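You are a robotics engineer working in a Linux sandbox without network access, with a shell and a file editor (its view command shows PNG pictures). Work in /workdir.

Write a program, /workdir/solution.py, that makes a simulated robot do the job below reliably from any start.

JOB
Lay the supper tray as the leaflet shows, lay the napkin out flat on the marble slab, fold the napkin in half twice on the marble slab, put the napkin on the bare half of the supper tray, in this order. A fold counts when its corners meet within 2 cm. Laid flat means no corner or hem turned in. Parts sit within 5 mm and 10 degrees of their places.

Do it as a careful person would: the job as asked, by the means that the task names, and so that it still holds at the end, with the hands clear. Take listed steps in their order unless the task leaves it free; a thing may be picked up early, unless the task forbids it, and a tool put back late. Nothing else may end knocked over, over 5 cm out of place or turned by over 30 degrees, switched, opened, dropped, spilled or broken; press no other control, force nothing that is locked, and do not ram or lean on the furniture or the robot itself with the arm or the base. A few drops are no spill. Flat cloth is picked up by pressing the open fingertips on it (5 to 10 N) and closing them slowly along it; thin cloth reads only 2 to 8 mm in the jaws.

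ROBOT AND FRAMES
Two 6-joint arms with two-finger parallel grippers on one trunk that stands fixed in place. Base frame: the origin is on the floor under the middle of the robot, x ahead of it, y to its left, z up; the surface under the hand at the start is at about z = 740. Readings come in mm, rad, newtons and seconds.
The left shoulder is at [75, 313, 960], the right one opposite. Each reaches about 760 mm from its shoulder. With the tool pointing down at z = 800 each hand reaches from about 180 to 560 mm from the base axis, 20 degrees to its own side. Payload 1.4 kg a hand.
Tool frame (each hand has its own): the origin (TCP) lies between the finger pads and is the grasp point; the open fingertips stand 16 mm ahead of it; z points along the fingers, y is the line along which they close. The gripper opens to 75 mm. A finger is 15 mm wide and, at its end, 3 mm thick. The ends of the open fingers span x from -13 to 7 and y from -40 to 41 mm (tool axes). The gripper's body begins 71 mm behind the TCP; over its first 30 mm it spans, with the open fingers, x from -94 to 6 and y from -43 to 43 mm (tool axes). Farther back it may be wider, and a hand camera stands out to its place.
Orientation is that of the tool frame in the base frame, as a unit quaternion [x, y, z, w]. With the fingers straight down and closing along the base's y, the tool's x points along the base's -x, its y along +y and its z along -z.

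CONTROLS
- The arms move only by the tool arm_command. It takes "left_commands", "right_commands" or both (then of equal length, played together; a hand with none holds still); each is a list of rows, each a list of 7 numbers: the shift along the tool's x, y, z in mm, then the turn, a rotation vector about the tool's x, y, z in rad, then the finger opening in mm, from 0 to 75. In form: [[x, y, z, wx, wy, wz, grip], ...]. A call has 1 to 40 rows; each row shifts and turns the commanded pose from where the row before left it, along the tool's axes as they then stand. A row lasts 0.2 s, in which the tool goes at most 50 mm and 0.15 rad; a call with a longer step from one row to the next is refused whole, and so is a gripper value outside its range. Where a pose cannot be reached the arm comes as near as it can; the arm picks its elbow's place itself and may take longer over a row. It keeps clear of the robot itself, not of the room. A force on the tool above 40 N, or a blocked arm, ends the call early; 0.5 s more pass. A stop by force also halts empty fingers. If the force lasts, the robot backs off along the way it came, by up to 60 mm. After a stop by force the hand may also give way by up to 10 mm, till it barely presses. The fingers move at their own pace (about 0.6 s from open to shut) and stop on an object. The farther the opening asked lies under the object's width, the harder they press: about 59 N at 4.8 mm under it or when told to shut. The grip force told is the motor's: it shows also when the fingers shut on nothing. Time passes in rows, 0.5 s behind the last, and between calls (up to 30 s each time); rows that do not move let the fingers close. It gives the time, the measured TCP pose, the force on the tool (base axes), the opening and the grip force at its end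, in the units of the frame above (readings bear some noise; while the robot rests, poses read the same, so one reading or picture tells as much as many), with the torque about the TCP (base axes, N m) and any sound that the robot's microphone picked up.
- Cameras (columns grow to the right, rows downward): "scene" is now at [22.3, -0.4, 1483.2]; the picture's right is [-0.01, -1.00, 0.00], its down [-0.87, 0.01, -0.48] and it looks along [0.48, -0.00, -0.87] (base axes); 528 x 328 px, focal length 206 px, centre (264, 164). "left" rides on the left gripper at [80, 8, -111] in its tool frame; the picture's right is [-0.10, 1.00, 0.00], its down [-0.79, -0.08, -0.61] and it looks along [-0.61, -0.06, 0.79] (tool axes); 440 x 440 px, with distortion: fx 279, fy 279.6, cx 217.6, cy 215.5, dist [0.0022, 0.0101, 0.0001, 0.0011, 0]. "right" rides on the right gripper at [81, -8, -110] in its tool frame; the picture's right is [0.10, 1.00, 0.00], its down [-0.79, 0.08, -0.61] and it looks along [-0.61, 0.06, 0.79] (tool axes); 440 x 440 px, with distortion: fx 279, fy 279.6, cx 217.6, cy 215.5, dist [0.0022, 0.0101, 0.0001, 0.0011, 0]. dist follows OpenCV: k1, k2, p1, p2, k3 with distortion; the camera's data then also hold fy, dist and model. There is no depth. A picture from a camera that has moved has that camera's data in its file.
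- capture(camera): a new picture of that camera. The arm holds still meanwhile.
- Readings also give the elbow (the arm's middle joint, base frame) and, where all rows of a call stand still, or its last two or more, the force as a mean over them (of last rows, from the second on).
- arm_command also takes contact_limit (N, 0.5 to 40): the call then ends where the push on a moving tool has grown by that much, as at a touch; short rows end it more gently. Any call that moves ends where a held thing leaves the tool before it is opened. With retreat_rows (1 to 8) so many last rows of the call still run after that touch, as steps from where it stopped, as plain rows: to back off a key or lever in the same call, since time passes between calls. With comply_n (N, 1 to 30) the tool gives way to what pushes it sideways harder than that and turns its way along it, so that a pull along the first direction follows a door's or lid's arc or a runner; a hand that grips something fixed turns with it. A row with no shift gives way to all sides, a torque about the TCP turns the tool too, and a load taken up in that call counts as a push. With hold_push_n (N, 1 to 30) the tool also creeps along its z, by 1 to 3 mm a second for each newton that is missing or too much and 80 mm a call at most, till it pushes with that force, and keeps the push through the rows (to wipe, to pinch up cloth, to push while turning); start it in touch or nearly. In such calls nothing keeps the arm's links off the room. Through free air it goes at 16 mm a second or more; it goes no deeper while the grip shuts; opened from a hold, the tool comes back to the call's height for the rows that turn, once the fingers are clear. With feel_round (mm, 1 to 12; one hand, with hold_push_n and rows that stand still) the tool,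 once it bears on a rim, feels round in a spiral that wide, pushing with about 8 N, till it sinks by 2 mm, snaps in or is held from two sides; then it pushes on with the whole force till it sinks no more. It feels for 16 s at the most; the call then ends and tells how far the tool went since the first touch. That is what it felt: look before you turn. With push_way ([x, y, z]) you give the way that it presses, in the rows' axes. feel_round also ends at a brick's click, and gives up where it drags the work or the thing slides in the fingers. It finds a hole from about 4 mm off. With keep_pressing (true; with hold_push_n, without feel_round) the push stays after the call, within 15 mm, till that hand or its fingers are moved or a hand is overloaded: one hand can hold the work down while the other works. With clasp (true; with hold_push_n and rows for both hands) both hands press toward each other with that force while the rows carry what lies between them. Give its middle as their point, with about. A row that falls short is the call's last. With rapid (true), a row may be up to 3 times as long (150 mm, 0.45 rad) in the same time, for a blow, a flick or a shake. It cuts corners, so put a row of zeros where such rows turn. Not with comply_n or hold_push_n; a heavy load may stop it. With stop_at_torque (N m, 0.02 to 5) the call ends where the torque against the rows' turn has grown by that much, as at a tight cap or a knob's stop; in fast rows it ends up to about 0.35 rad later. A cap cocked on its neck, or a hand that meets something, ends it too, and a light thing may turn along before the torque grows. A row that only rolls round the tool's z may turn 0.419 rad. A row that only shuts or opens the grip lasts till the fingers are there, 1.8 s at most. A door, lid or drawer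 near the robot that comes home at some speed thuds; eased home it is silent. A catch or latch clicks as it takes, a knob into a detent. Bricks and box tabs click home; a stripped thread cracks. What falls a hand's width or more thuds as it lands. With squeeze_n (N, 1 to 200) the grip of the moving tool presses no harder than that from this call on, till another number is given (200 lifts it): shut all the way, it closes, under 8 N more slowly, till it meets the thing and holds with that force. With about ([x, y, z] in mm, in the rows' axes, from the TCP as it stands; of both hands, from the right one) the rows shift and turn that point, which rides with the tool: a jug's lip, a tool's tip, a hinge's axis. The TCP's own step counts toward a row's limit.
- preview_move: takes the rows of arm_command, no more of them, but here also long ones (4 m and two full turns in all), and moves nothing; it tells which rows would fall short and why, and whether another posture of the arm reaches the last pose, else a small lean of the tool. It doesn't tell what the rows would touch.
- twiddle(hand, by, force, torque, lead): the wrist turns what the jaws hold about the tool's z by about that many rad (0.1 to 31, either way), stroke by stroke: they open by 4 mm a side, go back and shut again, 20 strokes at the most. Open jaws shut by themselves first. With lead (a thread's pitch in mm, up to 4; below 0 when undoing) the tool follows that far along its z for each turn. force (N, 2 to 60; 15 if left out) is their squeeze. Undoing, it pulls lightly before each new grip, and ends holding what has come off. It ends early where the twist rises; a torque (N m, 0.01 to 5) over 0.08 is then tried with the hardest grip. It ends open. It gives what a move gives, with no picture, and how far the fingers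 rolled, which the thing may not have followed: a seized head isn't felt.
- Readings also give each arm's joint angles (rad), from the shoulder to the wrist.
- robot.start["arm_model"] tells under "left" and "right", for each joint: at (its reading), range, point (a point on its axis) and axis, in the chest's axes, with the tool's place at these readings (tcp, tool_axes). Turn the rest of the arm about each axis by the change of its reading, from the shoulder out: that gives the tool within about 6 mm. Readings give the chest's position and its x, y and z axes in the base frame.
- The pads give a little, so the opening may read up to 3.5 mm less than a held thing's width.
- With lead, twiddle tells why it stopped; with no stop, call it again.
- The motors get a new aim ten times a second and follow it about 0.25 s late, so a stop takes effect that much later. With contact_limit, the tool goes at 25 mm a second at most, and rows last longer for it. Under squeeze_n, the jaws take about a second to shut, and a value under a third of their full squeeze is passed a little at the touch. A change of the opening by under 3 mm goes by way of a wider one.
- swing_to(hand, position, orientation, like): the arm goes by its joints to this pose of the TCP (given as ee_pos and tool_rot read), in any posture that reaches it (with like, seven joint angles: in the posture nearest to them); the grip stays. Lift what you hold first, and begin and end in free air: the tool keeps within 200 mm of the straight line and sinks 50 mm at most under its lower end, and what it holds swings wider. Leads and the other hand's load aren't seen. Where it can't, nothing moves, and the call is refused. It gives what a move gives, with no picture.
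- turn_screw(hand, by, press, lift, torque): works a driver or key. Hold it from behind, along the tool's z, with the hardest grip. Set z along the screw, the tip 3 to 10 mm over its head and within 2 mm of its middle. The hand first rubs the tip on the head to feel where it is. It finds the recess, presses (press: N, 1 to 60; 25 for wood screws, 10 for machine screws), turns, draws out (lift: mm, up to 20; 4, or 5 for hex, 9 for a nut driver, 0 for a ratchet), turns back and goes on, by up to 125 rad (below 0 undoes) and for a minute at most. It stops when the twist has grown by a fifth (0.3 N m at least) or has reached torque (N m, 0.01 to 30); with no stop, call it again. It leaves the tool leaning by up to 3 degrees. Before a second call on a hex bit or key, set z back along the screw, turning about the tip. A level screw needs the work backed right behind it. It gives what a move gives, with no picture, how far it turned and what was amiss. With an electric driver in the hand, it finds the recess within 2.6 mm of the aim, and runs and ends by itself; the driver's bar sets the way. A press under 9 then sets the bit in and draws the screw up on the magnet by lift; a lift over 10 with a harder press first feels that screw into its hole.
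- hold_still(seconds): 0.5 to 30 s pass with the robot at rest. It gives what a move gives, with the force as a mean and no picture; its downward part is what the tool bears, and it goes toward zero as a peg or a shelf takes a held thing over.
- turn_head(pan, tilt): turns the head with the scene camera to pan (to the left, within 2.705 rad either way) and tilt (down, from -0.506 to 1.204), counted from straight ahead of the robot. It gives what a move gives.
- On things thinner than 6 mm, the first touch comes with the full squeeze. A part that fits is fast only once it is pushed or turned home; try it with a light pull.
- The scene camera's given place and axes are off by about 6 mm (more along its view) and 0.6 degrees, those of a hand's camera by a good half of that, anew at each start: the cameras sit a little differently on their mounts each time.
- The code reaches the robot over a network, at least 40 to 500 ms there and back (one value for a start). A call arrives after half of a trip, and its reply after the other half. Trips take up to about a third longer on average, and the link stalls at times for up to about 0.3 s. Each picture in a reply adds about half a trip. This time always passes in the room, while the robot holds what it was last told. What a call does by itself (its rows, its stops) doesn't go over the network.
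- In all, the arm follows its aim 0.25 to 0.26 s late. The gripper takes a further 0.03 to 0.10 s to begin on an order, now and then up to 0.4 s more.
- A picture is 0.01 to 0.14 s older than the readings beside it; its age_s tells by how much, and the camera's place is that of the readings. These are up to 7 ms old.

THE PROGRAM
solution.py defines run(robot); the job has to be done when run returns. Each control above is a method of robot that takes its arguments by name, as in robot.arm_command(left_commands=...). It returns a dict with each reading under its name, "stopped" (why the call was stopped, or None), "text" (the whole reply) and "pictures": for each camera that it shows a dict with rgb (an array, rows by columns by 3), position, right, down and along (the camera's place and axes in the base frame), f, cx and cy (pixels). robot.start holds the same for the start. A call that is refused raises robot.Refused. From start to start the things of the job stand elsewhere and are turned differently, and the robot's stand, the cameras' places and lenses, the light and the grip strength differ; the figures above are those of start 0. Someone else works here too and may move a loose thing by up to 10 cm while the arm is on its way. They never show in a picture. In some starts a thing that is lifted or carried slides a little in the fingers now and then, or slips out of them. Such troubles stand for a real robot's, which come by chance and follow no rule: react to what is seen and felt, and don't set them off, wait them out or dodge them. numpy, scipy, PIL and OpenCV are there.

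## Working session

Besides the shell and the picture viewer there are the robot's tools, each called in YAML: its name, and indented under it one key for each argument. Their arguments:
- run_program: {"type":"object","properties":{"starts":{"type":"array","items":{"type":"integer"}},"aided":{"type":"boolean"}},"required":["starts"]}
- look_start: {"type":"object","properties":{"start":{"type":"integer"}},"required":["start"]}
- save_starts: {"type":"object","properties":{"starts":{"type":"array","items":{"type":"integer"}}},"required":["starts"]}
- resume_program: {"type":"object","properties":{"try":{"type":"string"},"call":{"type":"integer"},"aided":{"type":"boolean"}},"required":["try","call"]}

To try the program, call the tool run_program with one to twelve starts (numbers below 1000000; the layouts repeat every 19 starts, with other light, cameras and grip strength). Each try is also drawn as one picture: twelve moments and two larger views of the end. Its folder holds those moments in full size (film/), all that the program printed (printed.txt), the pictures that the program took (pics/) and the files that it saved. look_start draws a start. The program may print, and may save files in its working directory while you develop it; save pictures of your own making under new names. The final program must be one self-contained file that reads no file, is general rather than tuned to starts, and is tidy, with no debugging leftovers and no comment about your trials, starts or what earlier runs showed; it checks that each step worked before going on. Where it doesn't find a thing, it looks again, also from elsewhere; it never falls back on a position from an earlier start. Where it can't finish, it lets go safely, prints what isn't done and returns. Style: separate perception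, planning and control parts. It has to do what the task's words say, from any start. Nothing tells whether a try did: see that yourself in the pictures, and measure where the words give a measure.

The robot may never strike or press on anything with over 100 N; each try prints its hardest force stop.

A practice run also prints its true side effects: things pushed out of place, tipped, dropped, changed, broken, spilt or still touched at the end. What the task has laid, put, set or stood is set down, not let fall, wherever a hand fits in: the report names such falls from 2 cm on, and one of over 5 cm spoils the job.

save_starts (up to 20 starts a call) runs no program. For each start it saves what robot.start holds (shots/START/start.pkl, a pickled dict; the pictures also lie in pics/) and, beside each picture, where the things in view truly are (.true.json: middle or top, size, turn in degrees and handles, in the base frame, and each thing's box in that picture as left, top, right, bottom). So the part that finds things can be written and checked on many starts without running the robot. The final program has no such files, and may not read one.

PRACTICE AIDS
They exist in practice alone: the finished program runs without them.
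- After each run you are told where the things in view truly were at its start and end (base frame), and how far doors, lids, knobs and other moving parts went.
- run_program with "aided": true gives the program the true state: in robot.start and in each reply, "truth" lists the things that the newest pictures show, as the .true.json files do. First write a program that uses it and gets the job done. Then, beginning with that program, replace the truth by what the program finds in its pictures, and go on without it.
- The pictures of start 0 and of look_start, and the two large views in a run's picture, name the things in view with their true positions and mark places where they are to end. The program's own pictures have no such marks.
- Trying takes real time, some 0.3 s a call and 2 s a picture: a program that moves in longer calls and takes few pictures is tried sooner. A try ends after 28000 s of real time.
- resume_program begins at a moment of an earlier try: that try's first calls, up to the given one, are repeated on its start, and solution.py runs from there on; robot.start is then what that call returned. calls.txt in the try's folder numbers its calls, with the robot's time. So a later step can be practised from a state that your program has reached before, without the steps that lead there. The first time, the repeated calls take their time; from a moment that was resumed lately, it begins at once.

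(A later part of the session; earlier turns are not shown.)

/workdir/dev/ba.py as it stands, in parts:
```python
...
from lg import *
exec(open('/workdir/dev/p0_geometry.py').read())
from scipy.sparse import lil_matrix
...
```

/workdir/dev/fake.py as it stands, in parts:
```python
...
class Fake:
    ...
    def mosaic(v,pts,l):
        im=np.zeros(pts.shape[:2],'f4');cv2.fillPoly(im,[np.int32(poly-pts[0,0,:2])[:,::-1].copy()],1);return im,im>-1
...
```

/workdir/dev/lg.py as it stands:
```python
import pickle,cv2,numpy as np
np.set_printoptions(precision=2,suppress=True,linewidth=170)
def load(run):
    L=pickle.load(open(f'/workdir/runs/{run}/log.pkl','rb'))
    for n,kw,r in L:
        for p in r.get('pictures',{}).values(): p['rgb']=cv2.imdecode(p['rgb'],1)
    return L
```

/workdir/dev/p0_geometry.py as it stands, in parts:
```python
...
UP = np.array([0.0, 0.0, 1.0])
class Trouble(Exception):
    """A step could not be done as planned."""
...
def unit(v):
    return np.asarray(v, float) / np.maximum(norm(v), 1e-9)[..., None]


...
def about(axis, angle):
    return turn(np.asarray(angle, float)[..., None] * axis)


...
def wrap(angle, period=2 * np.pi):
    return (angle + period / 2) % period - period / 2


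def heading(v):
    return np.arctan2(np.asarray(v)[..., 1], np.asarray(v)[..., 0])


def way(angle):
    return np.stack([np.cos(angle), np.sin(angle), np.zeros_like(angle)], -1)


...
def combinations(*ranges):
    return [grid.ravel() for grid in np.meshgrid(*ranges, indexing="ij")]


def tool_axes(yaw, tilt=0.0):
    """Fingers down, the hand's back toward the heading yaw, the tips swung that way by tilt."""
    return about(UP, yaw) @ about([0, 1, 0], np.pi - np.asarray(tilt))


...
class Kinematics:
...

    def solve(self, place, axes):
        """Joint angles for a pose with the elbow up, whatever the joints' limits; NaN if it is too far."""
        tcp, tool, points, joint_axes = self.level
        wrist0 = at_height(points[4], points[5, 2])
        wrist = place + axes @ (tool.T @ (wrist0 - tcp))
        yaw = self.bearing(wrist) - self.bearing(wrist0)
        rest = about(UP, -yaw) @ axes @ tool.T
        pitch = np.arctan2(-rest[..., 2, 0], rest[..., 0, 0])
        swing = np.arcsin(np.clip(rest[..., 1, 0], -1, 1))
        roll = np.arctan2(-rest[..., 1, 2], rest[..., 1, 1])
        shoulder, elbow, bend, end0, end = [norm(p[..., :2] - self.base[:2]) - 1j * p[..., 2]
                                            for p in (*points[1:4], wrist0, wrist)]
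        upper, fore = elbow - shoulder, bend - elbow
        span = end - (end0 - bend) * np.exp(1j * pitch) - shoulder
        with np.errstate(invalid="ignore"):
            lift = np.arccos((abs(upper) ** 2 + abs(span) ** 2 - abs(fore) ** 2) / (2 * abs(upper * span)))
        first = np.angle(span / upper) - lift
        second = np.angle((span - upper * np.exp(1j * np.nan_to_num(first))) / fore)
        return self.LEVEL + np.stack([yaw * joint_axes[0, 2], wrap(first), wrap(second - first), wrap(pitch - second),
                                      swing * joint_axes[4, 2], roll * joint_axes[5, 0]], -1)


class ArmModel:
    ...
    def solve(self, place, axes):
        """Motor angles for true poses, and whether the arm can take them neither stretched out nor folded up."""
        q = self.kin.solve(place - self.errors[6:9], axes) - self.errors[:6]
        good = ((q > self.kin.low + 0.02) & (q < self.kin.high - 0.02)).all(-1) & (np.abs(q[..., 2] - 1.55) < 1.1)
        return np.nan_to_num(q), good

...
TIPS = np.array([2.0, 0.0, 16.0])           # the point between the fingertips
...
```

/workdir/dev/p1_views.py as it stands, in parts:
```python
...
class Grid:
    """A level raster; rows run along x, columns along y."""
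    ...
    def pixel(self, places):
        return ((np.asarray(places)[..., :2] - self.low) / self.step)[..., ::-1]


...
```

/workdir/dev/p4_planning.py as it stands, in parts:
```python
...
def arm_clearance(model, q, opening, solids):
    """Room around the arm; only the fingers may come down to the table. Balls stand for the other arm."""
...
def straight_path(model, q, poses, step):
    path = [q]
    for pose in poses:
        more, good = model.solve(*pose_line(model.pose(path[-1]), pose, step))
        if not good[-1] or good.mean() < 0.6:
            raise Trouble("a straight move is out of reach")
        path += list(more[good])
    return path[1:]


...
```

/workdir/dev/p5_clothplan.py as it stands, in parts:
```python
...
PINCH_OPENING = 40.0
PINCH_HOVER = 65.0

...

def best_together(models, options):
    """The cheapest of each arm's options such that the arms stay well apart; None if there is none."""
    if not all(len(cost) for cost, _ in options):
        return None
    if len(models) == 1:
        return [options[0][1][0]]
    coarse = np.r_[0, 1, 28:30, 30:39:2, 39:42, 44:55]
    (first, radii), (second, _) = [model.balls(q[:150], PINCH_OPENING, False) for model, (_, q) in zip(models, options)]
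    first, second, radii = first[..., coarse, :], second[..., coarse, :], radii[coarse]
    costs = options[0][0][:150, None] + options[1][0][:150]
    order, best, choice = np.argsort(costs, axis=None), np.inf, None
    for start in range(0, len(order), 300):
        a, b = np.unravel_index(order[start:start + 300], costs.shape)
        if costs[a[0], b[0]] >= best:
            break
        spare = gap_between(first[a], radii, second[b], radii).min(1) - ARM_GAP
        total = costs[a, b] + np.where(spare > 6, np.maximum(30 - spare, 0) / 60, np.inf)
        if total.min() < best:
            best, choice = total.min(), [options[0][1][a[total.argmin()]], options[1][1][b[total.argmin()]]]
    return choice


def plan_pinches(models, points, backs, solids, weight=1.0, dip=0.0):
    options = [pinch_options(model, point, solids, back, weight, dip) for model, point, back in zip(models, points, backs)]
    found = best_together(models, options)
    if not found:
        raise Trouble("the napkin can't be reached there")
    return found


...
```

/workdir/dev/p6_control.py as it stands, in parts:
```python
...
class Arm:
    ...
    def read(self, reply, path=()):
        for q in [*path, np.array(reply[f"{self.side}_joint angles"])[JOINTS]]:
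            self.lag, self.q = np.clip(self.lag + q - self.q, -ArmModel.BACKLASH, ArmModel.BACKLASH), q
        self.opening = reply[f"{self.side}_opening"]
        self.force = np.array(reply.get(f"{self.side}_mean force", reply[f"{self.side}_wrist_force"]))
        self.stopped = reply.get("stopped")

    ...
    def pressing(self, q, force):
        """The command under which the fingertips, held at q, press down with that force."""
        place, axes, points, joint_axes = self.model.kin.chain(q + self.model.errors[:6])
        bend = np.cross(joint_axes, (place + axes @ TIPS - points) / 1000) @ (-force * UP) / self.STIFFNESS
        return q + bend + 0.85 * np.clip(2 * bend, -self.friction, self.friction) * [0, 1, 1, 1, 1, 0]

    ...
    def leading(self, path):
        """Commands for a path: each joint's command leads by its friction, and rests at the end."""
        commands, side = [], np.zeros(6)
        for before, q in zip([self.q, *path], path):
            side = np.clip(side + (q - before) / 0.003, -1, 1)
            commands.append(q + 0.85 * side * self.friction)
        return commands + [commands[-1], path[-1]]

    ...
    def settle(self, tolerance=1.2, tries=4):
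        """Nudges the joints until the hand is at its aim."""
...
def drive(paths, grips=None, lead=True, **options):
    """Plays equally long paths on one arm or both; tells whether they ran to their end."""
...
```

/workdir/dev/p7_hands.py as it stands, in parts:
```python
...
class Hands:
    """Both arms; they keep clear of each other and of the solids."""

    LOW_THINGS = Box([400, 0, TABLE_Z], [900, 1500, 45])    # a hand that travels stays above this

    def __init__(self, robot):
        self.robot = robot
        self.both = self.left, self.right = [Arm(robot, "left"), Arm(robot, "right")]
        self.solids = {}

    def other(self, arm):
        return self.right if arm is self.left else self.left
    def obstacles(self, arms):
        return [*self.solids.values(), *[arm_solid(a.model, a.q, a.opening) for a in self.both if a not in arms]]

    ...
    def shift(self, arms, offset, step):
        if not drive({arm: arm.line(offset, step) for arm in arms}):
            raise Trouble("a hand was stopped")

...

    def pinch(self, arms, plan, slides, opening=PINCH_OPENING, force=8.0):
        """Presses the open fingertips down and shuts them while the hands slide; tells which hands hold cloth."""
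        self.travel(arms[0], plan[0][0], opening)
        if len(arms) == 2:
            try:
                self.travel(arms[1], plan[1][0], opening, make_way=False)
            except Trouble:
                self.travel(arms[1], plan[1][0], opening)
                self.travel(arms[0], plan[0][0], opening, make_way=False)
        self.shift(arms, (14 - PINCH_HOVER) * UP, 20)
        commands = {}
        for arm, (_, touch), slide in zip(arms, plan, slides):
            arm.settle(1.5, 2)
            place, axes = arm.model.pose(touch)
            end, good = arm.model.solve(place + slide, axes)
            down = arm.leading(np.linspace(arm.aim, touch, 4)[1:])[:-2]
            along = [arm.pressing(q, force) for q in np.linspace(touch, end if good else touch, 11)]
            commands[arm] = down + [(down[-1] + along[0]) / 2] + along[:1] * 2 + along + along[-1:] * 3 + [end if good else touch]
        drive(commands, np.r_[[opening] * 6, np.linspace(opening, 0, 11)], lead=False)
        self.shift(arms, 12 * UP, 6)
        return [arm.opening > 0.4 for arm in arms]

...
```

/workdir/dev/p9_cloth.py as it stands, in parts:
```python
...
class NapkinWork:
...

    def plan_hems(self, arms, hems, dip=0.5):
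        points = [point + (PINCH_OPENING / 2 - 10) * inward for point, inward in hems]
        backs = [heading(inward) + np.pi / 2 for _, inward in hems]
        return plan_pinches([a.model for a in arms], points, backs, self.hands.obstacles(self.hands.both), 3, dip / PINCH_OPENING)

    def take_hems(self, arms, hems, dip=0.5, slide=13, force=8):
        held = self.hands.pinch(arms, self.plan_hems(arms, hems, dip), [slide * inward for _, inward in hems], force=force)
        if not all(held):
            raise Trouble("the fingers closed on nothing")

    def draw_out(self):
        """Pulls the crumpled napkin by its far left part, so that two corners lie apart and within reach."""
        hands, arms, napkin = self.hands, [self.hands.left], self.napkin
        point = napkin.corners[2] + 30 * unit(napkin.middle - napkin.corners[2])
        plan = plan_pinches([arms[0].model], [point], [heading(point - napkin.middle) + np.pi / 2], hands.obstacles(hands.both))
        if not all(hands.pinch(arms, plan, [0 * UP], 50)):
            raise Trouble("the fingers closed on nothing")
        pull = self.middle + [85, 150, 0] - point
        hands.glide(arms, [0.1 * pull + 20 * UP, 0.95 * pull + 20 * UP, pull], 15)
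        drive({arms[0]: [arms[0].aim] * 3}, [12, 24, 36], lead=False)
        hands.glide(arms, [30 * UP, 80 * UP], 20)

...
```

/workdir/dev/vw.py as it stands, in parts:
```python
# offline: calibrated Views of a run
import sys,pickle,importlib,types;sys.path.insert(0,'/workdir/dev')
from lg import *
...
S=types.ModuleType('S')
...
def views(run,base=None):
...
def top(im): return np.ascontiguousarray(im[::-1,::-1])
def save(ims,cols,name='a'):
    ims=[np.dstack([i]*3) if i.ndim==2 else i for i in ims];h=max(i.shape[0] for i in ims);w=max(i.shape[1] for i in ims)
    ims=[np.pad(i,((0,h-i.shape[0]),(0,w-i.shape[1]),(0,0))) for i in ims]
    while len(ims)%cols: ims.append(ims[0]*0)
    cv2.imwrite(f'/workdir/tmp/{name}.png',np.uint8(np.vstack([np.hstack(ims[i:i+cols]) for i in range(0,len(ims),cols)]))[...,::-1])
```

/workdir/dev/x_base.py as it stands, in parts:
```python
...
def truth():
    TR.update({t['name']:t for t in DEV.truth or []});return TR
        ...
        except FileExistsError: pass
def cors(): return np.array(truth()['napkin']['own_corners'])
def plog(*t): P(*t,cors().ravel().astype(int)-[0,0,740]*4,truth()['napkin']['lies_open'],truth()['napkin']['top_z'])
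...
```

```bash
cd /workdir; python3 - <<'E'
p='dev/p0_geometry.py';s=open(p).read()
s=s.replace('''    def solve(self, place, axes):
        """Motor angles for true''','''    def solve(self, place, axes, spare=0.03):
        """Motor angles for true''')
s=s.replace('''        good = ((q > self.kin.low + 0.02) & (q < self.kin.high - 0.02)).all(-1) & (np.abs(q[..., 2] - 1.55) < 1.1)
        return np.nan_to_num(q), good''','''        within = ((q > self.kin.low + spare) & (q < self.kin.high - spare)).all(-1)
        return np.nan_to_num(q), within & (np.abs(q[..., 2] - 1.55) < 1.28 - 6 * spare)''')
open(p,'w').write(s)
p='dev/p4_planning.py';s=open(p).read()
s=s.replace("pose, step))\n        if not good[-1]","pose, step), spare=0)\n        if not good[-1]")
open(p,'w').write(s)
p='dev/p5_clothplan.py';s=open(p).read()
a=s.index('PINCH_HOVER =');b=s.index('def best_together')
s=s[:a]+'''

def pinch_options(model, point, slide, solids, weight, dip):
    """Costs and motor angles (hovering, just above, touching, shut) of the ways to pinch at a point, best first.

    The fingers are to close along slide, by which the hand moves meanwhile; dip lowers the hind finger."""
    pleat = heading(slide) + np.pi / 2
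    yaw, tilt = combinations(pleat + np.radians(np.arange(-180, 180, 7.5)), np.radians(np.arange(-20, 50, 5.0)))
    axes = (about(way(pleat + wrap(yaw - pleat, np.pi)), -dip) @ tool_axes(yaw, tilt))[:, None]
    places = point + np.array([14 * UP, 14 * UP, 0 * UP, slide, slide + 14 * UP]) - axes @ TIPS
    places[:, 0] -= 52 * axes[:, 0, :, 2]
    q, good = model.solve(places, axes)
    cost = np.abs(tilt) + tilt ** 2 + 0.15 * q[:, 1, 5] ** 2 + weight * np.abs(wrap(yaw - pleat, np.pi))
    q, cost = q[good.all(1), :4], cost[good.all(1)]
    cost = cost + np.where(arm_clearance(model, q, PINCH_OPENING, solids).min(1) > 5, 0, np.inf)
    order = np.argsort(cost)[:np.isfinite(cost).sum()]
    return cost[order], q[order]


'''+s[b:]
s=s.replace('''def plan_pinches(models, points, backs, solids, weight=1.0, dip=0.0):
    options = [pinch_options(model, point, solids, back, weight, dip) for model, point, back in zip(models, points, backs)]''','''def plan_pinches(models, points, slides, solids, weight=1.0, dip=0.0):
    options = [pinch_options(model, point, slide, solids, weight, dip) for model, point, slide in zip(models, points, slides)]''')
open(p,'w').write(s)
p='dev/p7_hands.py';s=open(p).read()
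s=s.replace("[900, 1500, 45]","[900, 1500, 40]").replace("def pinch(self, arms, plan, slides, ","def pinch(self, arms, plan, ")
a=s.index("        self.shift(arms, (14 - PINCH_HOVER)");b=s.index("        drive(commands, np.r_")
s=s[:a]+'''        if not drive({arm: np.linspace(stops[0], stops[1], 4)[1:] for arm, stops in zip(arms, plan)}):
            raise Trouble("a hand was stopped")
        commands = {}
        for arm, (_, above, touch, shut) in zip(arms, plan):
            arm.settle(1.5, 2)
            down = arm.leading(np.linspace(above, touch, 4)[1:])[:-2]
            along = [arm.pressing(q, force) for q in np.linspace(touch, shut, 11)]
            commands[arm] = down + [(down[-1] + along[0]) / 2] + along[:1] * 2 + along + along[-1:] * 3 + [shut]
'''+s[b:]
open(p,'w').write(s)
p='dev/p9_cloth.py';s=open(p).read()
a=s.index("    def plan_hems");b=s.index("    def draw_out")
s=s[:a]+'''    def plan_hems(self, arms, hems, dip=0.5):
        points, slides = zip(*[(point + (PINCH_OPENING / 2 - 10) * inward, 13 * inward) for point, inward in hems])
        return plan_pinches([a.model for a in arms], points, slides, self.hands.obstacles(self.hands.both), 3, dip / PINCH_OPENING)

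    def take_hems(self, arms, hems, dip=0.5, force=8):
        if not all(self.hands.pinch(arms, self.plan_hems(arms, hems, dip), force=force)):
            raise Trouble("the fingers closed on nothing")

'''+s[b:]
s=s.replace("[heading(point - napkin.middle) + np.pi / 2], hands","[unit(napkin.middle - point)], hands").replace("plan, [0 * UP], 50)","plan, 50)")
open(p,'w').write(s)
E
sh b.sh x_cloth.py; export OMP_NUM_THREADS=1 OPENBLAS_NUM_THREADS=1; python3 dev/fake.py 2 3 8 7 10
```

```text
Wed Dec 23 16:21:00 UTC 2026
real time 12 cpu 12
2 ['46 pinch [(1.5, -38, 0)', '60 pinch [(1.5, 87, 0), (1.5, -269, 34)', '82 pinch [(1.5, 0, 9), (1.5, -44, -4)', '100 pinch [(1.5, 89, 0), (1.5, -269, 4)', '131 pinch [(1.5, 0, 4)', '157 pinch [(1.5, 0, 0)'] 

real time 10 cpu 22
3 ['46 pinch [(1.5, -38, 0)', '60 pinch [(1.5, 87, 0), (1.5, 83, 34)', '82 pinch [(1.5, -7, 29), (1.5, -179, 0)', '100 pinch [(1.5, 89, 0), (1.5, -269, 9)', '135 pinch [(1.5, 0, 0)', '159 pinch [(1.5, 0, 0)'] 

real time 9 cpu 31
8 ['46 pinch [(1.5, -38, 0)', '60 pinch [(1.5, -92, 4), (1.5, -59, -4)', '84 pinch [(1.5, -7, 25), (1.5, -202, 14)', '98 pinch [(1.5, -90, 0), (1.5, -269, 9)', '131 pinch [(1.5, 0, 15)', '155 pinch [(1.5, 0, 0)'] 

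real time 10 cpu 41
7 ['46 pinch [(1.5, -38, 0)', '60 pinch [(1.5, 87, 0), (1.5, -59, -20)', '84 pinch [(1.5, 0, 15), (1.5, -217, 15)', '101 pinch [(1.5, -269, 0), (1.5, -269, 4)', '132 pinch [(1.5, 0, 0)', '154 pinch [(1.5, 0, 0)'] 

real time 10 cpu 51
10 ['46 pinch [(1.5, -38, 0)', '60 pinch [(1.5, 87, -4), (1.5, -239, 14)', '86 pinch [(1.5, 0, 15), (1.5, -209, 19)', '104 pinch [(1.5, 89, 0), (1.5, -269, 4)', '139 pinch [(1.5, 0, 10)', '163 pinch [(1.5, 0, 0)'] 
```

run_program:
  starts: [2,3,7,8,10,13,14,17,21,22,27,29]
  aided: true

```text
start 2: the program ran to its end; ended at 234 s after 105 calls; force stops 0; side effects: supper napkin is still touched; picture: runs/023_start2/film.png
truly, at the start (base frame, mm): pudding cup middle [500.0, 589.0, 767.0], turned 71.0 degrees; cream bottle middle [296.0, 707.0, 790.0], turned -2.0 degrees; cinnamon shaker middle [398.0, 712.0, 769.0], turned -132.0 degrees; pudding spoon middle [220.0, 666.0, 765.0], turned -108.0 degrees; napkin middle [332.0, 313.0, 758.0], its own corners [[353.0, 391.0, 741.0], [363.0, 266.0, 741.0], [297.0, 211.0, 741.0], [220.0, 359.0, 741.0]], 32% lying open; marble slab top [365.0, 330.0, 740.0], turned -90.0 degrees; bare half of the supper tray top [286.0, 0.0, 748.0], turned -90.0 degrees; supper tray middle [350.0, 0.0, 752.0], turned -90.0 degrees; serving board middle [309.0, 633.0, 750.0], turned -108.0 degrees
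truly, at the end (base frame, mm): pudding cup middle [500.0, 589.0, 767.0], turned 71.0 degrees; cream bottle middle [296.0, 707.0, 790.0], turned -2.0 degrees; cinnamon shaker middle [398.0, 712.0, 769.0], turned -132.0 degrees; pudding spoon middle [220.0, 666.0, 765.0], turned -108.0 degrees; napkin middle [342.0, 299.0, 794.0], its own corners [[348.0, 354.0, 742.0], [295.0, 348.0, 943.0], [257.0, 324.0, 746.0], [472.0, 217.0, 761.0]], 36% lying open; bare half of the supper tray top [286.0, 0.0, 748.0], turned -90.0 degrees; left lid clip middle [385.0, -510.0, 833.0], turned to 70.0 degrees (shut 0.0, open 70.0); daisy pitcher middle [425.0, -398.0, 800.0], turned -90.0 degrees; coaster middle [275.0, -395.0, 743.0], turned -90.0 degrees; little crock middle [385.0, -620.0, 811.0], turned -90.0 degrees; little slow cooker middle [357.0, -620.0, 788.0], turned -90.0 degrees; little cooker dial middle [283.0, -620.0, 777.0], turned to 0.0 degrees (shut 0.0, open 180.0); serving board middle [309.0, 633.0, 750.0], turned -108.0 degrees; supper tray middle [350.0, 0.0, 752.0], turned -90.0 degrees
truly, parts that move: left lid clip turns from 0 (shut) to 70 (open) degrees: 70 at the start, 70 to 70 on the way, 70 at the end; little cooker dial turns from 0 (shut) to 180 (open) degrees: 0 at the start, 0 to 0 on the way, 0 at the end
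CRASH Trouble("the napkin can't be reached there")
real time 464 cpu 10

start 3: the program ran to its end; ended at 416 s after 195 calls; force stops 0; side effects: supper napkin is still touched; picture: runs/023_start3/film.png
truly, at the start (base frame, mm): pudding cup middle [571.0, 608.0, 767.0], turned 56.0 degrees; cream bottle middle [408.0, 746.0, 759.0], turned -171.0 degrees; cinnamon shaker middle [337.0, 726.0, 755.0], turned 12.0 degrees; pudding spoon middle [305.0, 595.0, 765.0], turned -79.0 degrees; napkin middle [382.0, 313.0, 758.0], its own corners [[403.0, 391.0, 741.0], [413.0, 266.0, 741.0], [347.0, 211.0, 741.0], [270.0, 359.0, 741.0]], 32% lying open; marble slab top [415.0, 330.0, 740.0], turned -90.0 degrees; bare half of the supper tray top [336.0, 0.0, 748.0], turned -90.0 degrees; supper tray middle [400.0, 0.0, 752.0], turned -90.0 degrees; serving board middle [399.0, 609.0, 750.0], turned -79.0 degrees
truly, at the end (base frame, mm): cinnamon shaker middle [337.0, 726.0, 755.0], turned 12.0 degrees; pudding spoon middle [305.0, 595.0, 765.0], turned -79.0 degrees; napkin middle [351.0, 298.0, 825.0], its own corners [[459.0, 286.0, 741.0], [315.0, 317.0, 759.0], [374.0, 269.0, 961.0], [417.0, 258.0, 755.0]], 22% lying open; marble slab top [415.0, 330.0, 740.0], turned -90.0 degrees; bare half of the supper tray top [336.0, 0.0, 748.0], turned -90.0 degrees; left lid clip middle [435.0, -510.0, 833.0], turned to 70.0 degrees (shut 0.0, open 70.0); daisy pitcher middle [475.0, -398.0, 800.0], turned -90.0 degrees; coaster middle [325.0, -395.0, 743.0], turned -90.0 degrees; little crock middle [435.0, -620.0, 811.0], turned -90.0 degrees; little cooker dial middle [333.0, -620.0, 777.0], turned to 0.0 degrees (shut 0.0,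 open 180.0); little slow cooker middle [407.0, -620.0, 788.0], turned -90.0 degrees; supper tray middle [400.0, 0.0, 752.0], turned -90.0 degrees; serving board middle [399.0, 609.0, 750.0], turned -79.0 degrees; supper tray leaflet middle [726.0, 229.0, 873.0], turned -80.0 degrees
truly, parts that move: left lid clip turns from 0 (shut) to 70 (open) degrees: 70 at the start, 70 to 70 on the way, 70 at the end; right lid clip turns from 0 (shut) to 70 (open) degrees: 70 at the start, 70 to 70 on the way, 70 at the end; little cooker dial turns from 0 (shut) to 180 (open) degrees: 0 at the start, 0 to 0 on the way, 0 at the end
CRASH Trouble("the napkin can't be reached there")
real time 866 cpu 15

start 7: the program ran to its end; ended at 393 s after 175 calls; force stops 0; side effects: none; picture: runs/023_start7/film.png
truly, at the start (base frame, mm): pudding cup middle [439.0, 498.0, 777.0], turned -133.0 degrees; cream bottle middle [298.0, 679.0, 780.0], turned -99.0 degrees; cinnamon shaker middle [463.0, 596.0, 779.0], turned 175.0 degrees; pudding spoon middle [234.0, 567.0, 765.0], turned -92.0 degrees; napkin middle [332.0, 263.0, 758.0], its own corners [[353.0, 341.0, 741.0], [363.0, 216.0, 741.0], [296.0, 161.0, 741.0], [219.0, 309.0, 741.0]], 32% lying open; marble slab top [365.0, 280.0, 740.0], turned -90.0 degrees; bare half of the supper tray top [286.0, -50.0, 748.0], turned -90.0 degrees; supper tray middle [350.0, -50.0, 752.0], turned -90.0 degrees; serving board middle [328.0, 559.0, 750.0], turned -92.0 degrees
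truly, at the end (base frame, mm): pudding cup middle [439.0, 498.0, 777.0], turned -133.0 degrees; cream bottle middle [298.0, 679.0, 780.0], turned -99.0 degrees; cinnamon shaker middle [463.0, 596.0, 779.0], turned 175.0 degrees; pudding spoon middle [234.0, 567.0, 765.0], turned -92.0 degrees; napkin middle [319.0, -379.0, 755.0], its own corners [[446.0, -419.0, 741.0], [400.0, -257.0, 752.0], [330.0, -426.0, 759.0], [229.0, -377.0, 741.0]], 34% lying open; marble slab top [365.0, 280.0, 740.0], turned -90.0 degrees; daisy pitcher middle [425.0, -448.0, 800.0], turned -90.0 degrees; left lid clip middle [385.0, -560.0, 833.0], turned to 70.0 degrees (shut 0.0, open 70.0); coaster middle [275.0, -445.0, 743.0], turned -90.0 degrees; little crock middle [385.0, -670.0, 811.0], turned -90.0 degrees; serving board middle [328.0, 559.0, 750.0], turned -92.0 degrees; little slow cooker middle [357.0, -670.0, 788.0], turned -90.0 degrees; supper tray middle [350.0, -50.0, 752.0], turned -90.0 degrees; supper tray leaflet middle [689.0, 327.0, 873.0], turned -75.0 degrees
truly, parts that move: left lid clip turns from 0 (shut) to 70 (open) degrees: 70 at the start, 70 to 70 on the way, 70 at the end
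CRASH Trouble('the napkin is not in view')
real time 966 cpu 13

start 8: the program ran to its end; ended at 190 s after 89 calls; force stops 0; side effects: supper napkin is still touched; picture: runs/023_start8/film.png
truly, at the start (base frame, mm): pudding cup middle [359.0, 544.0, 767.0], turned 29.0 degrees; cinnamon shaker middle [448.0, 400.0, 779.0], turned -92.0 degrees; pudding spoon middle [258.0, 385.0, 765.0], turned -85.0 degrees; napkin middle [332.0, 113.0, 758.0], its own corners [[353.0, 191.0, 741.0], [363.0, 66.0, 741.0], [297.0, 11.0, 741.0], [220.0, 159.0, 741.0]], 32% lying open; bare half of the supper tray top [286.0, -200.0, 748.0], turned -90.0 degrees; supper tray middle [350.0, -200.0, 752.0], turned -90.0 degrees; serving board middle [352.0, 391.0, 750.0], turned -85.0 degrees
truly, at the end (base frame, mm): pudding cup middle [359.0, 544.0, 767.0], turned 29.0 degrees; cream bottle middle [171.0, 486.0, 780.0], turned -167.0 degrees; cinnamon shaker middle [448.0, 400.0, 779.0], turned -92.0 degrees; pudding spoon middle [258.0, 385.0, 765.0], turned -85.0 degrees; napkin middle [374.0, 112.0, 743.0], its own corners [[493.0, 270.0, 741.0], [536.0, 9.0, 741.0], [258.0, -20.0, 746.0], [250.0, 177.0, 746.0]], 87% lying open; marble slab top [365.0, 130.0, 740.0], turned -90.0 degrees; supper tray middle [350.0, -200.0, 752.0], turned -90.0 degrees; supper tray leaflet middle [722.0, 110.0, 873.0], turned -109.0 degrees; serving board middle [352.0, 391.0, 750.0], turned -85.0 degrees
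truly, parts that move: left lid clip turns from 0 (shut) to 70 (open) degrees: 70 at the start, 70 to 70 on the way, 70 at the end
CRASH Trouble('the fingers closed on nothing')
real time 323 cpu 7

start 10: the program ran to its end; ended at 286 s after 129 calls; force stops 0; side effects: supper napkin is still touched; picture: runs/023_start10/film.png
truly, at the start (base frame, mm): pudding cup middle [523.0, 489.0, 767.0], turned -138.0 degrees; cream bottle middle [343.0, 545.0, 790.0], turned 62.0 degrees; cinnamon shaker middle [371.0, 628.0, 769.0], turned -80.0 degrees; pudding spoon middle [264.0, 494.0, 765.0], turned -99.0 degrees; napkin middle [332.0, 213.0, 758.0], its own corners [[353.0, 291.0, 741.0], [363.0, 166.0, 741.0], [297.0, 111.0, 741.0], [220.0, 259.0, 741.0]], 32% lying open; marble slab top [365.0, 230.0, 740.0], turned -90.0 degrees; bare half of the supper tray top [286.0, -100.0, 748.0], turned -90.0 degrees; supper tray middle [350.0, -100.0, 752.0], turned -90.0 degrees; serving board middle [357.0, 475.0, 750.0], turned -99.0 degrees
truly, at the end (base frame, mm): pudding cup middle [523.0, 489.0, 767.0], turned -138.0 degrees; cream bottle middle [343.0, 545.0, 790.0], turned 62.0 degrees; cinnamon shaker middle [371.0, 628.0, 769.0], turned -80.0 degrees; pudding spoon middle [264.0, 494.0, 765.0], turned -99.0 degrees; napkin middle [299.0, 291.0, 793.0], its own corners [[212.0, 355.0, 741.0], [434.0, 185.0, 741.0], [209.0, 289.0, 741.0], [259.0, 401.0, 925.0]], 34% lying open; marble slab top [365.0, 230.0, 740.0], turned -90.0 degrees; bare half of the supper tray top [286.0, -100.0, 748.0], turned -90.0 degrees; serving board middle [357.0, 475.0, 750.0], turned -99.0 degrees; daisy pitcher middle [425.0, -498.0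, 800.0], turned -90.0 degrees; coaster middle [275.0, -495.0, 743.0], turned -90.0 degrees; left lid clip middle [385.0, -610.0, 833.0], turned to 70.0 degrees (shut 0.0, open 70.0); supper tray middle [350.0, -100.0, 752.0], turned -90.0 degrees; little crock middle [385.0, -720.0, 811.0], turned -90.0 degrees; little slow cooker middle [357.0, -720.0, 788.0], turned -90.0 degrees; little cooker dial middle [283.0, -720.0, 777.0], turned to 0.0 degrees (shut 0.0, open 180.0)
truly, parts that move: left lid clip turns from 0 (shut) to 70 (open) degrees: 70 at the start, 70 to 70 on the way, 70 at the end; little cooker dial turns from 0 (shut) to 180 (open) degrees: 0 at the start, 0 to 0 on the way, 0 at the end
CRASH Trouble("the napkin can't be reached there")
real time 546 cpu 11

start 13: the program ran to its end; ended at 240 s after 118 calls; force stops 0; side effects: supper napkin is still touched; picture: runs/023_start13/film.png
truly, at the start (base frame, mm): pudding cup middle [396.0, 541.0, 777.0], turned 153.0 degrees; cream bottle middle [331.0, 447.0, 790.0], turned 67.0 degrees; cinnamon shaker middle [176.0, 541.0, 769.0], turned 83.0 degrees; pudding spoon middle [244.0, 503.0, 765.0], turned -87.0 degrees; napkin middle [332.0, 213.0, 758.0], its own corners [[353.0, 291.0, 741.0], [363.0, 166.0, 741.0], [297.0, 111.0, 741.0], [220.0, 259.0, 741.0]], 32% lying open; marble slab top [365.0, 230.0, 740.0], turned -90.0 degrees; bare half of the supper tray top [286.0, -100.0, 748.0], turned -90.0 degrees; supper tray middle [350.0, -100.0, 752.0], turned -90.0 degrees; serving board middle [339.0, 504.0, 750.0], turned -87.0 degrees; supper tray leaflet middle [689.0, 282.0, 873.0], turned -96.0 degrees
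truly, at the end (base frame, mm): pudding cup middle [396.0, 541.0, 777.0], turned 153.0 degrees; cream bottle middle [331.0, 447.0, 790.0], turned 67.0 degrees; cinnamon shaker middle [176.0, 541.0, 769.0], turned 83.0 degrees; pudding spoon middle [244.0, 503.0, 765.0], turned -87.0 degrees; napkin middle [294.0, 91.0, 750.0], its own corners [[209.0, 184.0, 741.0], [236.0, -47.0, 766.0], [158.0, 118.0, 743.0], [403.0, 110.0, 769.0]], 43% lying open; marble slab top [365.0, 230.0, 740.0], turned -90.0 degrees; bare half of the supper tray top [286.0, -100.0, 748.0], turned -90.0 degrees; supper tray middle [350.0, -100.0, 752.0], turned -90.0 degrees; supper tray leaflet middle [689.0, 282.0, 873.0], turned -96.0 degrees; serving board middle [339.0, 504.0, 750.0], turned -87.0 degrees
truly, parts that move: left lid clip turns from 0 (shut) to 70 (open) degrees: 70 at the start, 70 to 70 on the way, 70 at the end
CRASH Trouble('the fingers closed on nothing')
real time 473 cpu 9

start 14: the program ran to its end; ended at 194 s after 91 calls; force stops 0; side effects: supper napkin is still touched; picture: runs/023_start14/film.png
truly, at the start (base frame, mm): pudding cup middle [367.0, 590.0, 777.0], turned -175.0 degrees; cream bottle middle [495.0, 648.0, 759.0], turned 96.0 degrees; cinnamon shaker middle [503.0, 511.0, 769.0], turned -60.0 degrees; pudding spoon middle [217.0, 576.0, 765.0], turned -83.0 degrees; napkin middle [332.0, 263.0, 758.0], its own corners [[353.0, 341.0, 741.0], [363.0, 216.0, 741.0], [297.0, 161.0, 741.0], [220.0, 309.0, 741.0]], 32% lying open; marble slab top [365.0, 280.0, 740.0], turned -90.0 degrees; bare half of the supper tray top [286.0, -50.0, 748.0], turned -90.0 degrees; supper tray middle [350.0, -50.0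, 752.0], turned -90.0 degrees; serving board middle [311.0, 584.0, 750.0], turned -83.0 degrees
truly, at the end (base frame, mm): pudding cup middle [367.0, 590.0, 777.0], turned -175.0 degrees; cream bottle middle [495.0, 648.0, 759.0], turned 96.0 degrees; cinnamon shaker middle [503.0, 511.0, 769.0], turned -60.0 degrees; pudding spoon middle [217.0, 576.0, 765.0], turned -83.0 degrees; napkin middle [319.0, 205.0, 791.0], its own corners [[436.0, 302.0, 741.0], [402.0, 150.0, 741.0], [267.0, 169.0, 950.0], [259.0, 203.0, 741.0]], 33% lying open; marble slab top [365.0, 280.0, 740.0], turned -90.0 degrees; bare half of the supper tray top [286.0, -50.0, 748.0], turned -90.0 degrees; supper tray leaflet middle [715.0, 303.0, 873.0], turned -84.0 degrees; supper tray middle [350.0, -50.0, 752.0], turned -90.0 degrees; serving board middle [311.0, 584.0, 750.0], turned -83.0 degrees
truly, parts that move: left lid clip turns from 0 (shut) to 70 (open) degrees: 70 at the start, 70 to 70 on the way, 70 at the end
CRASH Trouble('the napkin slipped, or a hand was stopped')
real time 309 cpu 8

start 17: the program ran to its end; ended at 466 s after 206 calls; force stops 0; side effects: none; picture: runs/023_start17/film.png
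truly, at the start (base frame, mm): pudding cup middle [427.0, 599.0, 767.0], turned -156.0 degrees; cream bottle middle [531.0, 471.0, 790.0], turned 18.0 degrees; cinnamon shaker middle [311.0, 361.0, 769.0], turned -157.0 degrees; pudding spoon middle [311.0, 491.0, 765.0], turned -91.0 degrees; napkin middle [382.0, 163.0, 758.0], its own corners [[403.0, 241.0, 741.0], [413.0, 116.0, 741.0], [347.0, 61.0, 741.0], [270.0, 209.0, 741.0]], 32% lying open; marble slab top [415.0, 180.0, 740.0], turned -90.0 degrees; bare half of the supper tray top [336.0, -150.0, 748.0], turned -90.0 degrees; supper tray middle [400.0, -150.0, 752.0], turned -90.0 degrees; serving board middle [406.0, 486.0, 750.0], turned -91.0 degrees; supper tray leaflet middle [751.0, 83.0, 873.0], turned -85.0 degrees
truly, at the end (base frame, mm): cream bottle middle [531.0, 471.0, 790.0], turned 18.0 degrees; cinnamon shaker middle [347.0, 365.0, 755.0], turned -116.0 degrees; pudding spoon middle [311.0, 491.0, 765.0], turned -91.0 degrees; napkin middle [367.0, -88.0, 761.0], its own corners [[266.0, 36.0, 753.0], [484.0, 0.0, 741.0], [340.0, -82.0, 759.0], [339.0, -138.0, 759.0]], 45% lying open; bare half of the supper tray top [336.0, -150.0, 748.0], turned -90.0 degrees; supper tray middle [400.0, -150.0, 752.0], turned -90.0 degrees; coaster middle [325.0, -545.0, 743.0], turned -90.0 degrees; daisy pitcher middle [475.0, -548.0, 800.0], turned -90.0 degrees; left lid clip middle [435.0, -659.0, 833.0], turned to 70.0 degrees (shut 0.0, open 70.0)
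truly, parts that move: left lid clip turns from 0 (shut) to 70 (open) degrees: 70 at the start, 70 to 70 on the way, 70 at the end
real time 1075 cpu 18

start 21: the program ran to its end; ended at 275 s after 123 calls; force stops 0; side effects: supper napkin is still touched; picture: runs/023_start21/film.png
truly, at the start (base frame, mm): pudding cup middle [499.0, 589.0, 767.0], turned 72.0 degrees; cream bottle middle [296.0, 707.0, 790.0], turned -2.0 degrees; cinnamon shaker middle [398.0, 713.0, 769.0], turned -132.0 degrees; pudding spoon middle [219.0, 666.0, 765.0], turned -108.0 degrees; napkin middle [332.0, 313.0, 758.0], its own corners [[353.0, 391.0, 741.0], [363.0, 266.0, 741.0], [296.0, 211.0, 741.0], [219.0, 359.0, 741.0]], 32% lying open; marble slab top [365.0, 330.0, 740.0], turned -90.0 degrees; bare half of the supper tray top [286.0, 0.0, 748.0], turned -90.0 degrees; supper tray middle [350.0, 0.0, 752.0], turned -90.0 degrees; serving board middle [309.0, 633.0, 750.0], turned -108.0 degrees
truly, at the end (base frame, mm): pudding cup middle [499.0, 589.0, 767.0], turned 72.0 degrees; cream bottle middle [296.0, 707.0, 790.0], turned -2.0 degrees; cinnamon shaker middle [398.0, 713.0, 769.0], turned -132.0 degrees; napkin middle [376.0, 259.0, 749.0], its own corners [[493.0, 344.0, 741.0], [504.0, 260.0, 741.0], [262.0, 241.0, 741.0], [268.0, 362.0, 767.0]], 50% lying open; marble slab top [365.0, 330.0, 740.0], turned -90.0 degrees; bare half of the supper tray top [286.0, 0.0, 748.0], turned -90.0 degrees; supper tray middle [350.0, 0.0, 752.0], turned -90.0 degrees; serving board middle [309.0, 633.0, 750.0], turned -108.0 degrees; supper tray leaflet middle [723.0, 220.0, 873.0], turned -80.0 degrees
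truly, parts that move: left lid clip turns from 0 (shut) to 70 (open) degrees: 70 at the start, 70 to 70 on the way, 70 at the end
CRASH Trouble("the napkin can't be carried that way")
real time 522 cpu 12

start 22: the program ran to its end; ended at 368 s after 172 calls; force stops 1, the hardest at 40 N; side effects: supper napkin is still touched; picture: runs/023_start22/film.png
truly, at the start (base frame, mm): pudding cup middle [571.0, 608.0, 767.0], turned 56.0 degrees; cream bottle middle [408.0, 746.0, 759.0], turned -171.0 degrees; cinnamon shaker middle [337.0, 726.0, 755.0], turned 12.0 degrees; pudding spoon middle [305.0, 595.0, 765.0], turned -79.0 degrees; napkin middle [382.0, 313.0, 758.0], its own corners [[403.0, 391.0, 741.0], [413.0, 266.0, 741.0], [347.0, 211.0, 741.0], [270.0, 359.0, 741.0]], 32% lying open; marble slab top [415.0, 330.0, 740.0], turned -90.0 degrees; bare half of the supper tray top [336.0, 0.0, 748.0], turned -90.0 degrees; supper tray middle [400.0, 0.0, 752.0], turned -90.0 degrees; serving board middle [399.0, 609.0, 750.0], turned -79.0 degrees
truly, at the end (base frame, mm): pudding cup middle [571.0, 608.0, 767.0], turned 56.0 degrees; cream bottle middle [408.0, 746.0, 759.0], turned -171.0 degrees; cinnamon shaker middle [337.0, 726.0, 755.0], turned 12.0 degrees; pudding spoon middle [305.0, 595.0, 765.0], turned -79.0 degrees; napkin middle [386.0, 360.0, 750.0], its own corners [[425.0, 514.0, 745.0], [401.0, 315.0, 741.0], [451.0, 261.0, 751.0], [412.0, 428.0, 752.0]], 31% lying open; marble slab top [415.0, 330.0, 740.0], turned -90.0 degrees; serving board middle [399.0, 609.0, 750.0], turned -79.0 degrees; supper tray middle [400.0, 0.0, 752.0], turned -90.0 degrees; supper tray leaflet middle [726.0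, 229.0, 873.0], turned -80.0 degrees
truly, parts that move: left lid clip turns from 0 (shut) to 70 (open) degrees: 70 at the start, 70 to 70 on the way, 70 at the end; little cooker dial turns from 0 (shut) to 180 (open) degrees: 0 at the start, 0 to 0 on the way, 0 at the end; right lid clip turns from 0 (shut) to 70 (open) degrees: 70 at the start, 70 to 70 on the way, 70 at the end
CRASH Trouble('the napkin slipped, or a hand was stopped')
real time 741 cpu 16

start 27: the program ran to its end; ended at 422 s after 211 calls; force stops 0; side effects: none; picture: runs/023_start27/film.png
truly, at the start (base frame, mm): pudding cup middle [359.0, 544.0, 767.0], turned 29.0 degrees; cinnamon shaker middle [448.0, 400.0, 779.0], turned -92.0 degrees; pudding spoon middle [258.0, 385.0, 765.0], turned -85.0 degrees; napkin middle [332.0, 113.0, 758.0], its own corners [[353.0, 191.0, 741.0], [363.0, 66.0, 741.0], [297.0, 11.0, 741.0], [220.0, 159.0, 741.0]], 32% lying open; marble slab top [365.0, 130.0, 740.0], turned -90.0 degrees; bare half of the supper tray top [286.0, -200.0, 748.0], turned -90.0 degrees; supper tray middle [350.0, -200.0, 752.0], turned -90.0 degrees; serving board middle [352.0, 391.0, 750.0], turned -85.0 degrees
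truly, at the end (base frame, mm): pudding cup middle [359.0, 544.0, 767.0], turned 29.0 degrees; cream bottle middle [171.0, 486.0, 780.0], turned -167.0 degrees; cinnamon shaker middle [448.0, 400.0, 779.0], turned -92.0 degrees; pudding spoon middle [258.0, 385.0, 765.0], turned -85.0 degrees; napkin middle [328.0, -84.0, 761.0], its own corners [[321.0, -127.0, 765.0], [342.0, -117.0, 763.0], [389.0, 53.0, 741.0], [270.0, -84.0, 740.0]], 22% lying open; marble slab top [365.0, 130.0, 740.0], turned -90.0 degrees; bare half of the supper tray top [286.0, -200.0, 748.0], turned -90.0 degrees; supper tray middle [350.0, -200.0, 752.0], turned -90.0 degrees; daisy pitcher middle [425.0, -598.0, 800.0], turned -90.0 degrees; coaster middle [275.0, -595.0, 743.0], turned -90.0 degrees
truly, parts that move: left lid clip turns from 0 (shut) to 70 (open) degrees: 70 at the start, 70 to 70 on the way, 70 at the end
CRASH Trouble('an arm was stopped on its way')
real time 951 cpu 16

start 29: the program ran to its end; ended at 500 s after 217 calls; force stops 0; side effects: none; picture: runs/023_start29/film.png
truly, at the start (base frame, mm): pudding cup middle [522.0, 490.0, 767.0], turned -138.0 degrees; cream bottle middle [343.0, 545.0, 790.0], turned 62.0 degrees; cinnamon shaker middle [371.0, 628.0, 769.0], turned -80.0 degrees; pudding spoon middle [264.0, 494.0, 765.0], turned -99.0 degrees; napkin middle [332.0, 213.0, 758.0], its own corners [[353.0, 291.0, 741.0], [363.0, 166.0, 741.0], [297.0, 111.0, 741.0], [219.0, 259.0, 741.0]], 32% lying open; marble slab top [365.0, 230.0, 740.0], turned -90.0 degrees; bare half of the supper tray top [286.0, -100.0, 748.0], turned -90.0 degrees; supper tray middle [350.0, -100.0, 752.0], turned -90.0 degrees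; serving board middle [357.0, 476.0, 750.0], turned -99.0 degrees
truly, at the end (base frame, mm): cream bottle middle [343.0, 545.0, 790.0], turned 62.0 degrees; cinnamon shaker middle [371.0, 628.0, 769.0], turned -80.0 degrees; pudding spoon middle [264.0, 494.0, 765.0], turned -99.0 degrees; napkin middle [297.0, -78.0, 754.0], its own corners [[352.0, -10.0, 749.0], [345.0, -19.0, 783.0], [320.0, 13.0, 767.0], [350.0, -55.0, 767.0]], 24% lying open; marble slab top [365.0, 230.0, 740.0], turned -90.0 degrees; bare half of the supper tray top [286.0, -100.0, 748.0], turned -90.0 degrees; daisy pitcher middle [425.0, -498.0, 800.0], turned -90.0 degrees; coaster middle [275.0, -495.0, 743.0], turned -90.0 degrees; left lid clip middle [385.0, -610.0, 833.0], turned to 70.0 degrees (shut 0.0, open 70.0); supper tray middle [350.0, -100.0, 752.0], turned -90.0 degrees; little crock middle [385.0, -720.0, 811.0], turned -90.0 degrees; little slow cooker middle [357.0, -720.0, 788.0], turned -90.0 degrees; little cooker dial middle [283.0, -720.0, 777.0], turned to 0.0 degrees (shut 0.0, open 180.0)
truly, parts that move: left lid clip turns from 0 (shut) to 70 (open) degrees: 70 at the start, 70 to 70 on the way, 70 at the end; little cooker dial turns from 0 (shut) to 180 (open) degrees: 0 at the start, 0 to 0 on the way, 0 at the end
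real time 1075 cpu 16
```

```bash
cd /workdir; cat > dev/ov.py <<'E'
import sys;sys.path.insert(0,'/workdir/dev')
from vw import *
cols=int(sys.argv[1]);size=int(sys.argv[2]);out=[]
for run in sys.argv[3:]:
    run,*sel=run.replace('runs/','').split(':')
    L=load(run);V=views(run,os.environ.get('BASE'));i=-1;row=[]
    for n,kw,r in L:
        if not n.startswith('note'): i+=1
        if n=='note:napkin':
            vs=[V[k] for k in sorted(V) if k<=i][-kw['count']:];g=S.Grid(kw['slab']-220,kw['slab']+220,440/size/2)
            im=cv2.resize(np.uint8(S.mosaic(vs,g.points(kw['slab'][2]+3),lambda v:v.rgb)[0]),(size,size),interpolation=cv2.INTER_AREA)
            for p,c in zip(vs[-1].truth['napkin']['own_corners'],((0,255,0),(0,255,255),(0,0,255),(255,255,0))): cv2.circle(im,tuple(np.int32(g.pixel(p)/2)),2,c,-1)
            im=top(im);cv2.putText(im,run[9:]+':'+str(i),(2,12),0,.4,(0,255,0));row.append(im)
    if sel: row=[row[int(k)] for k in sel if -len(row)<=int(k)<len(row)]
    out+=row
save(out,cols)
E
rm tmp/a.png; python3 dev/ov.py 10 170 runs/023*
```

```text
(no output)
```

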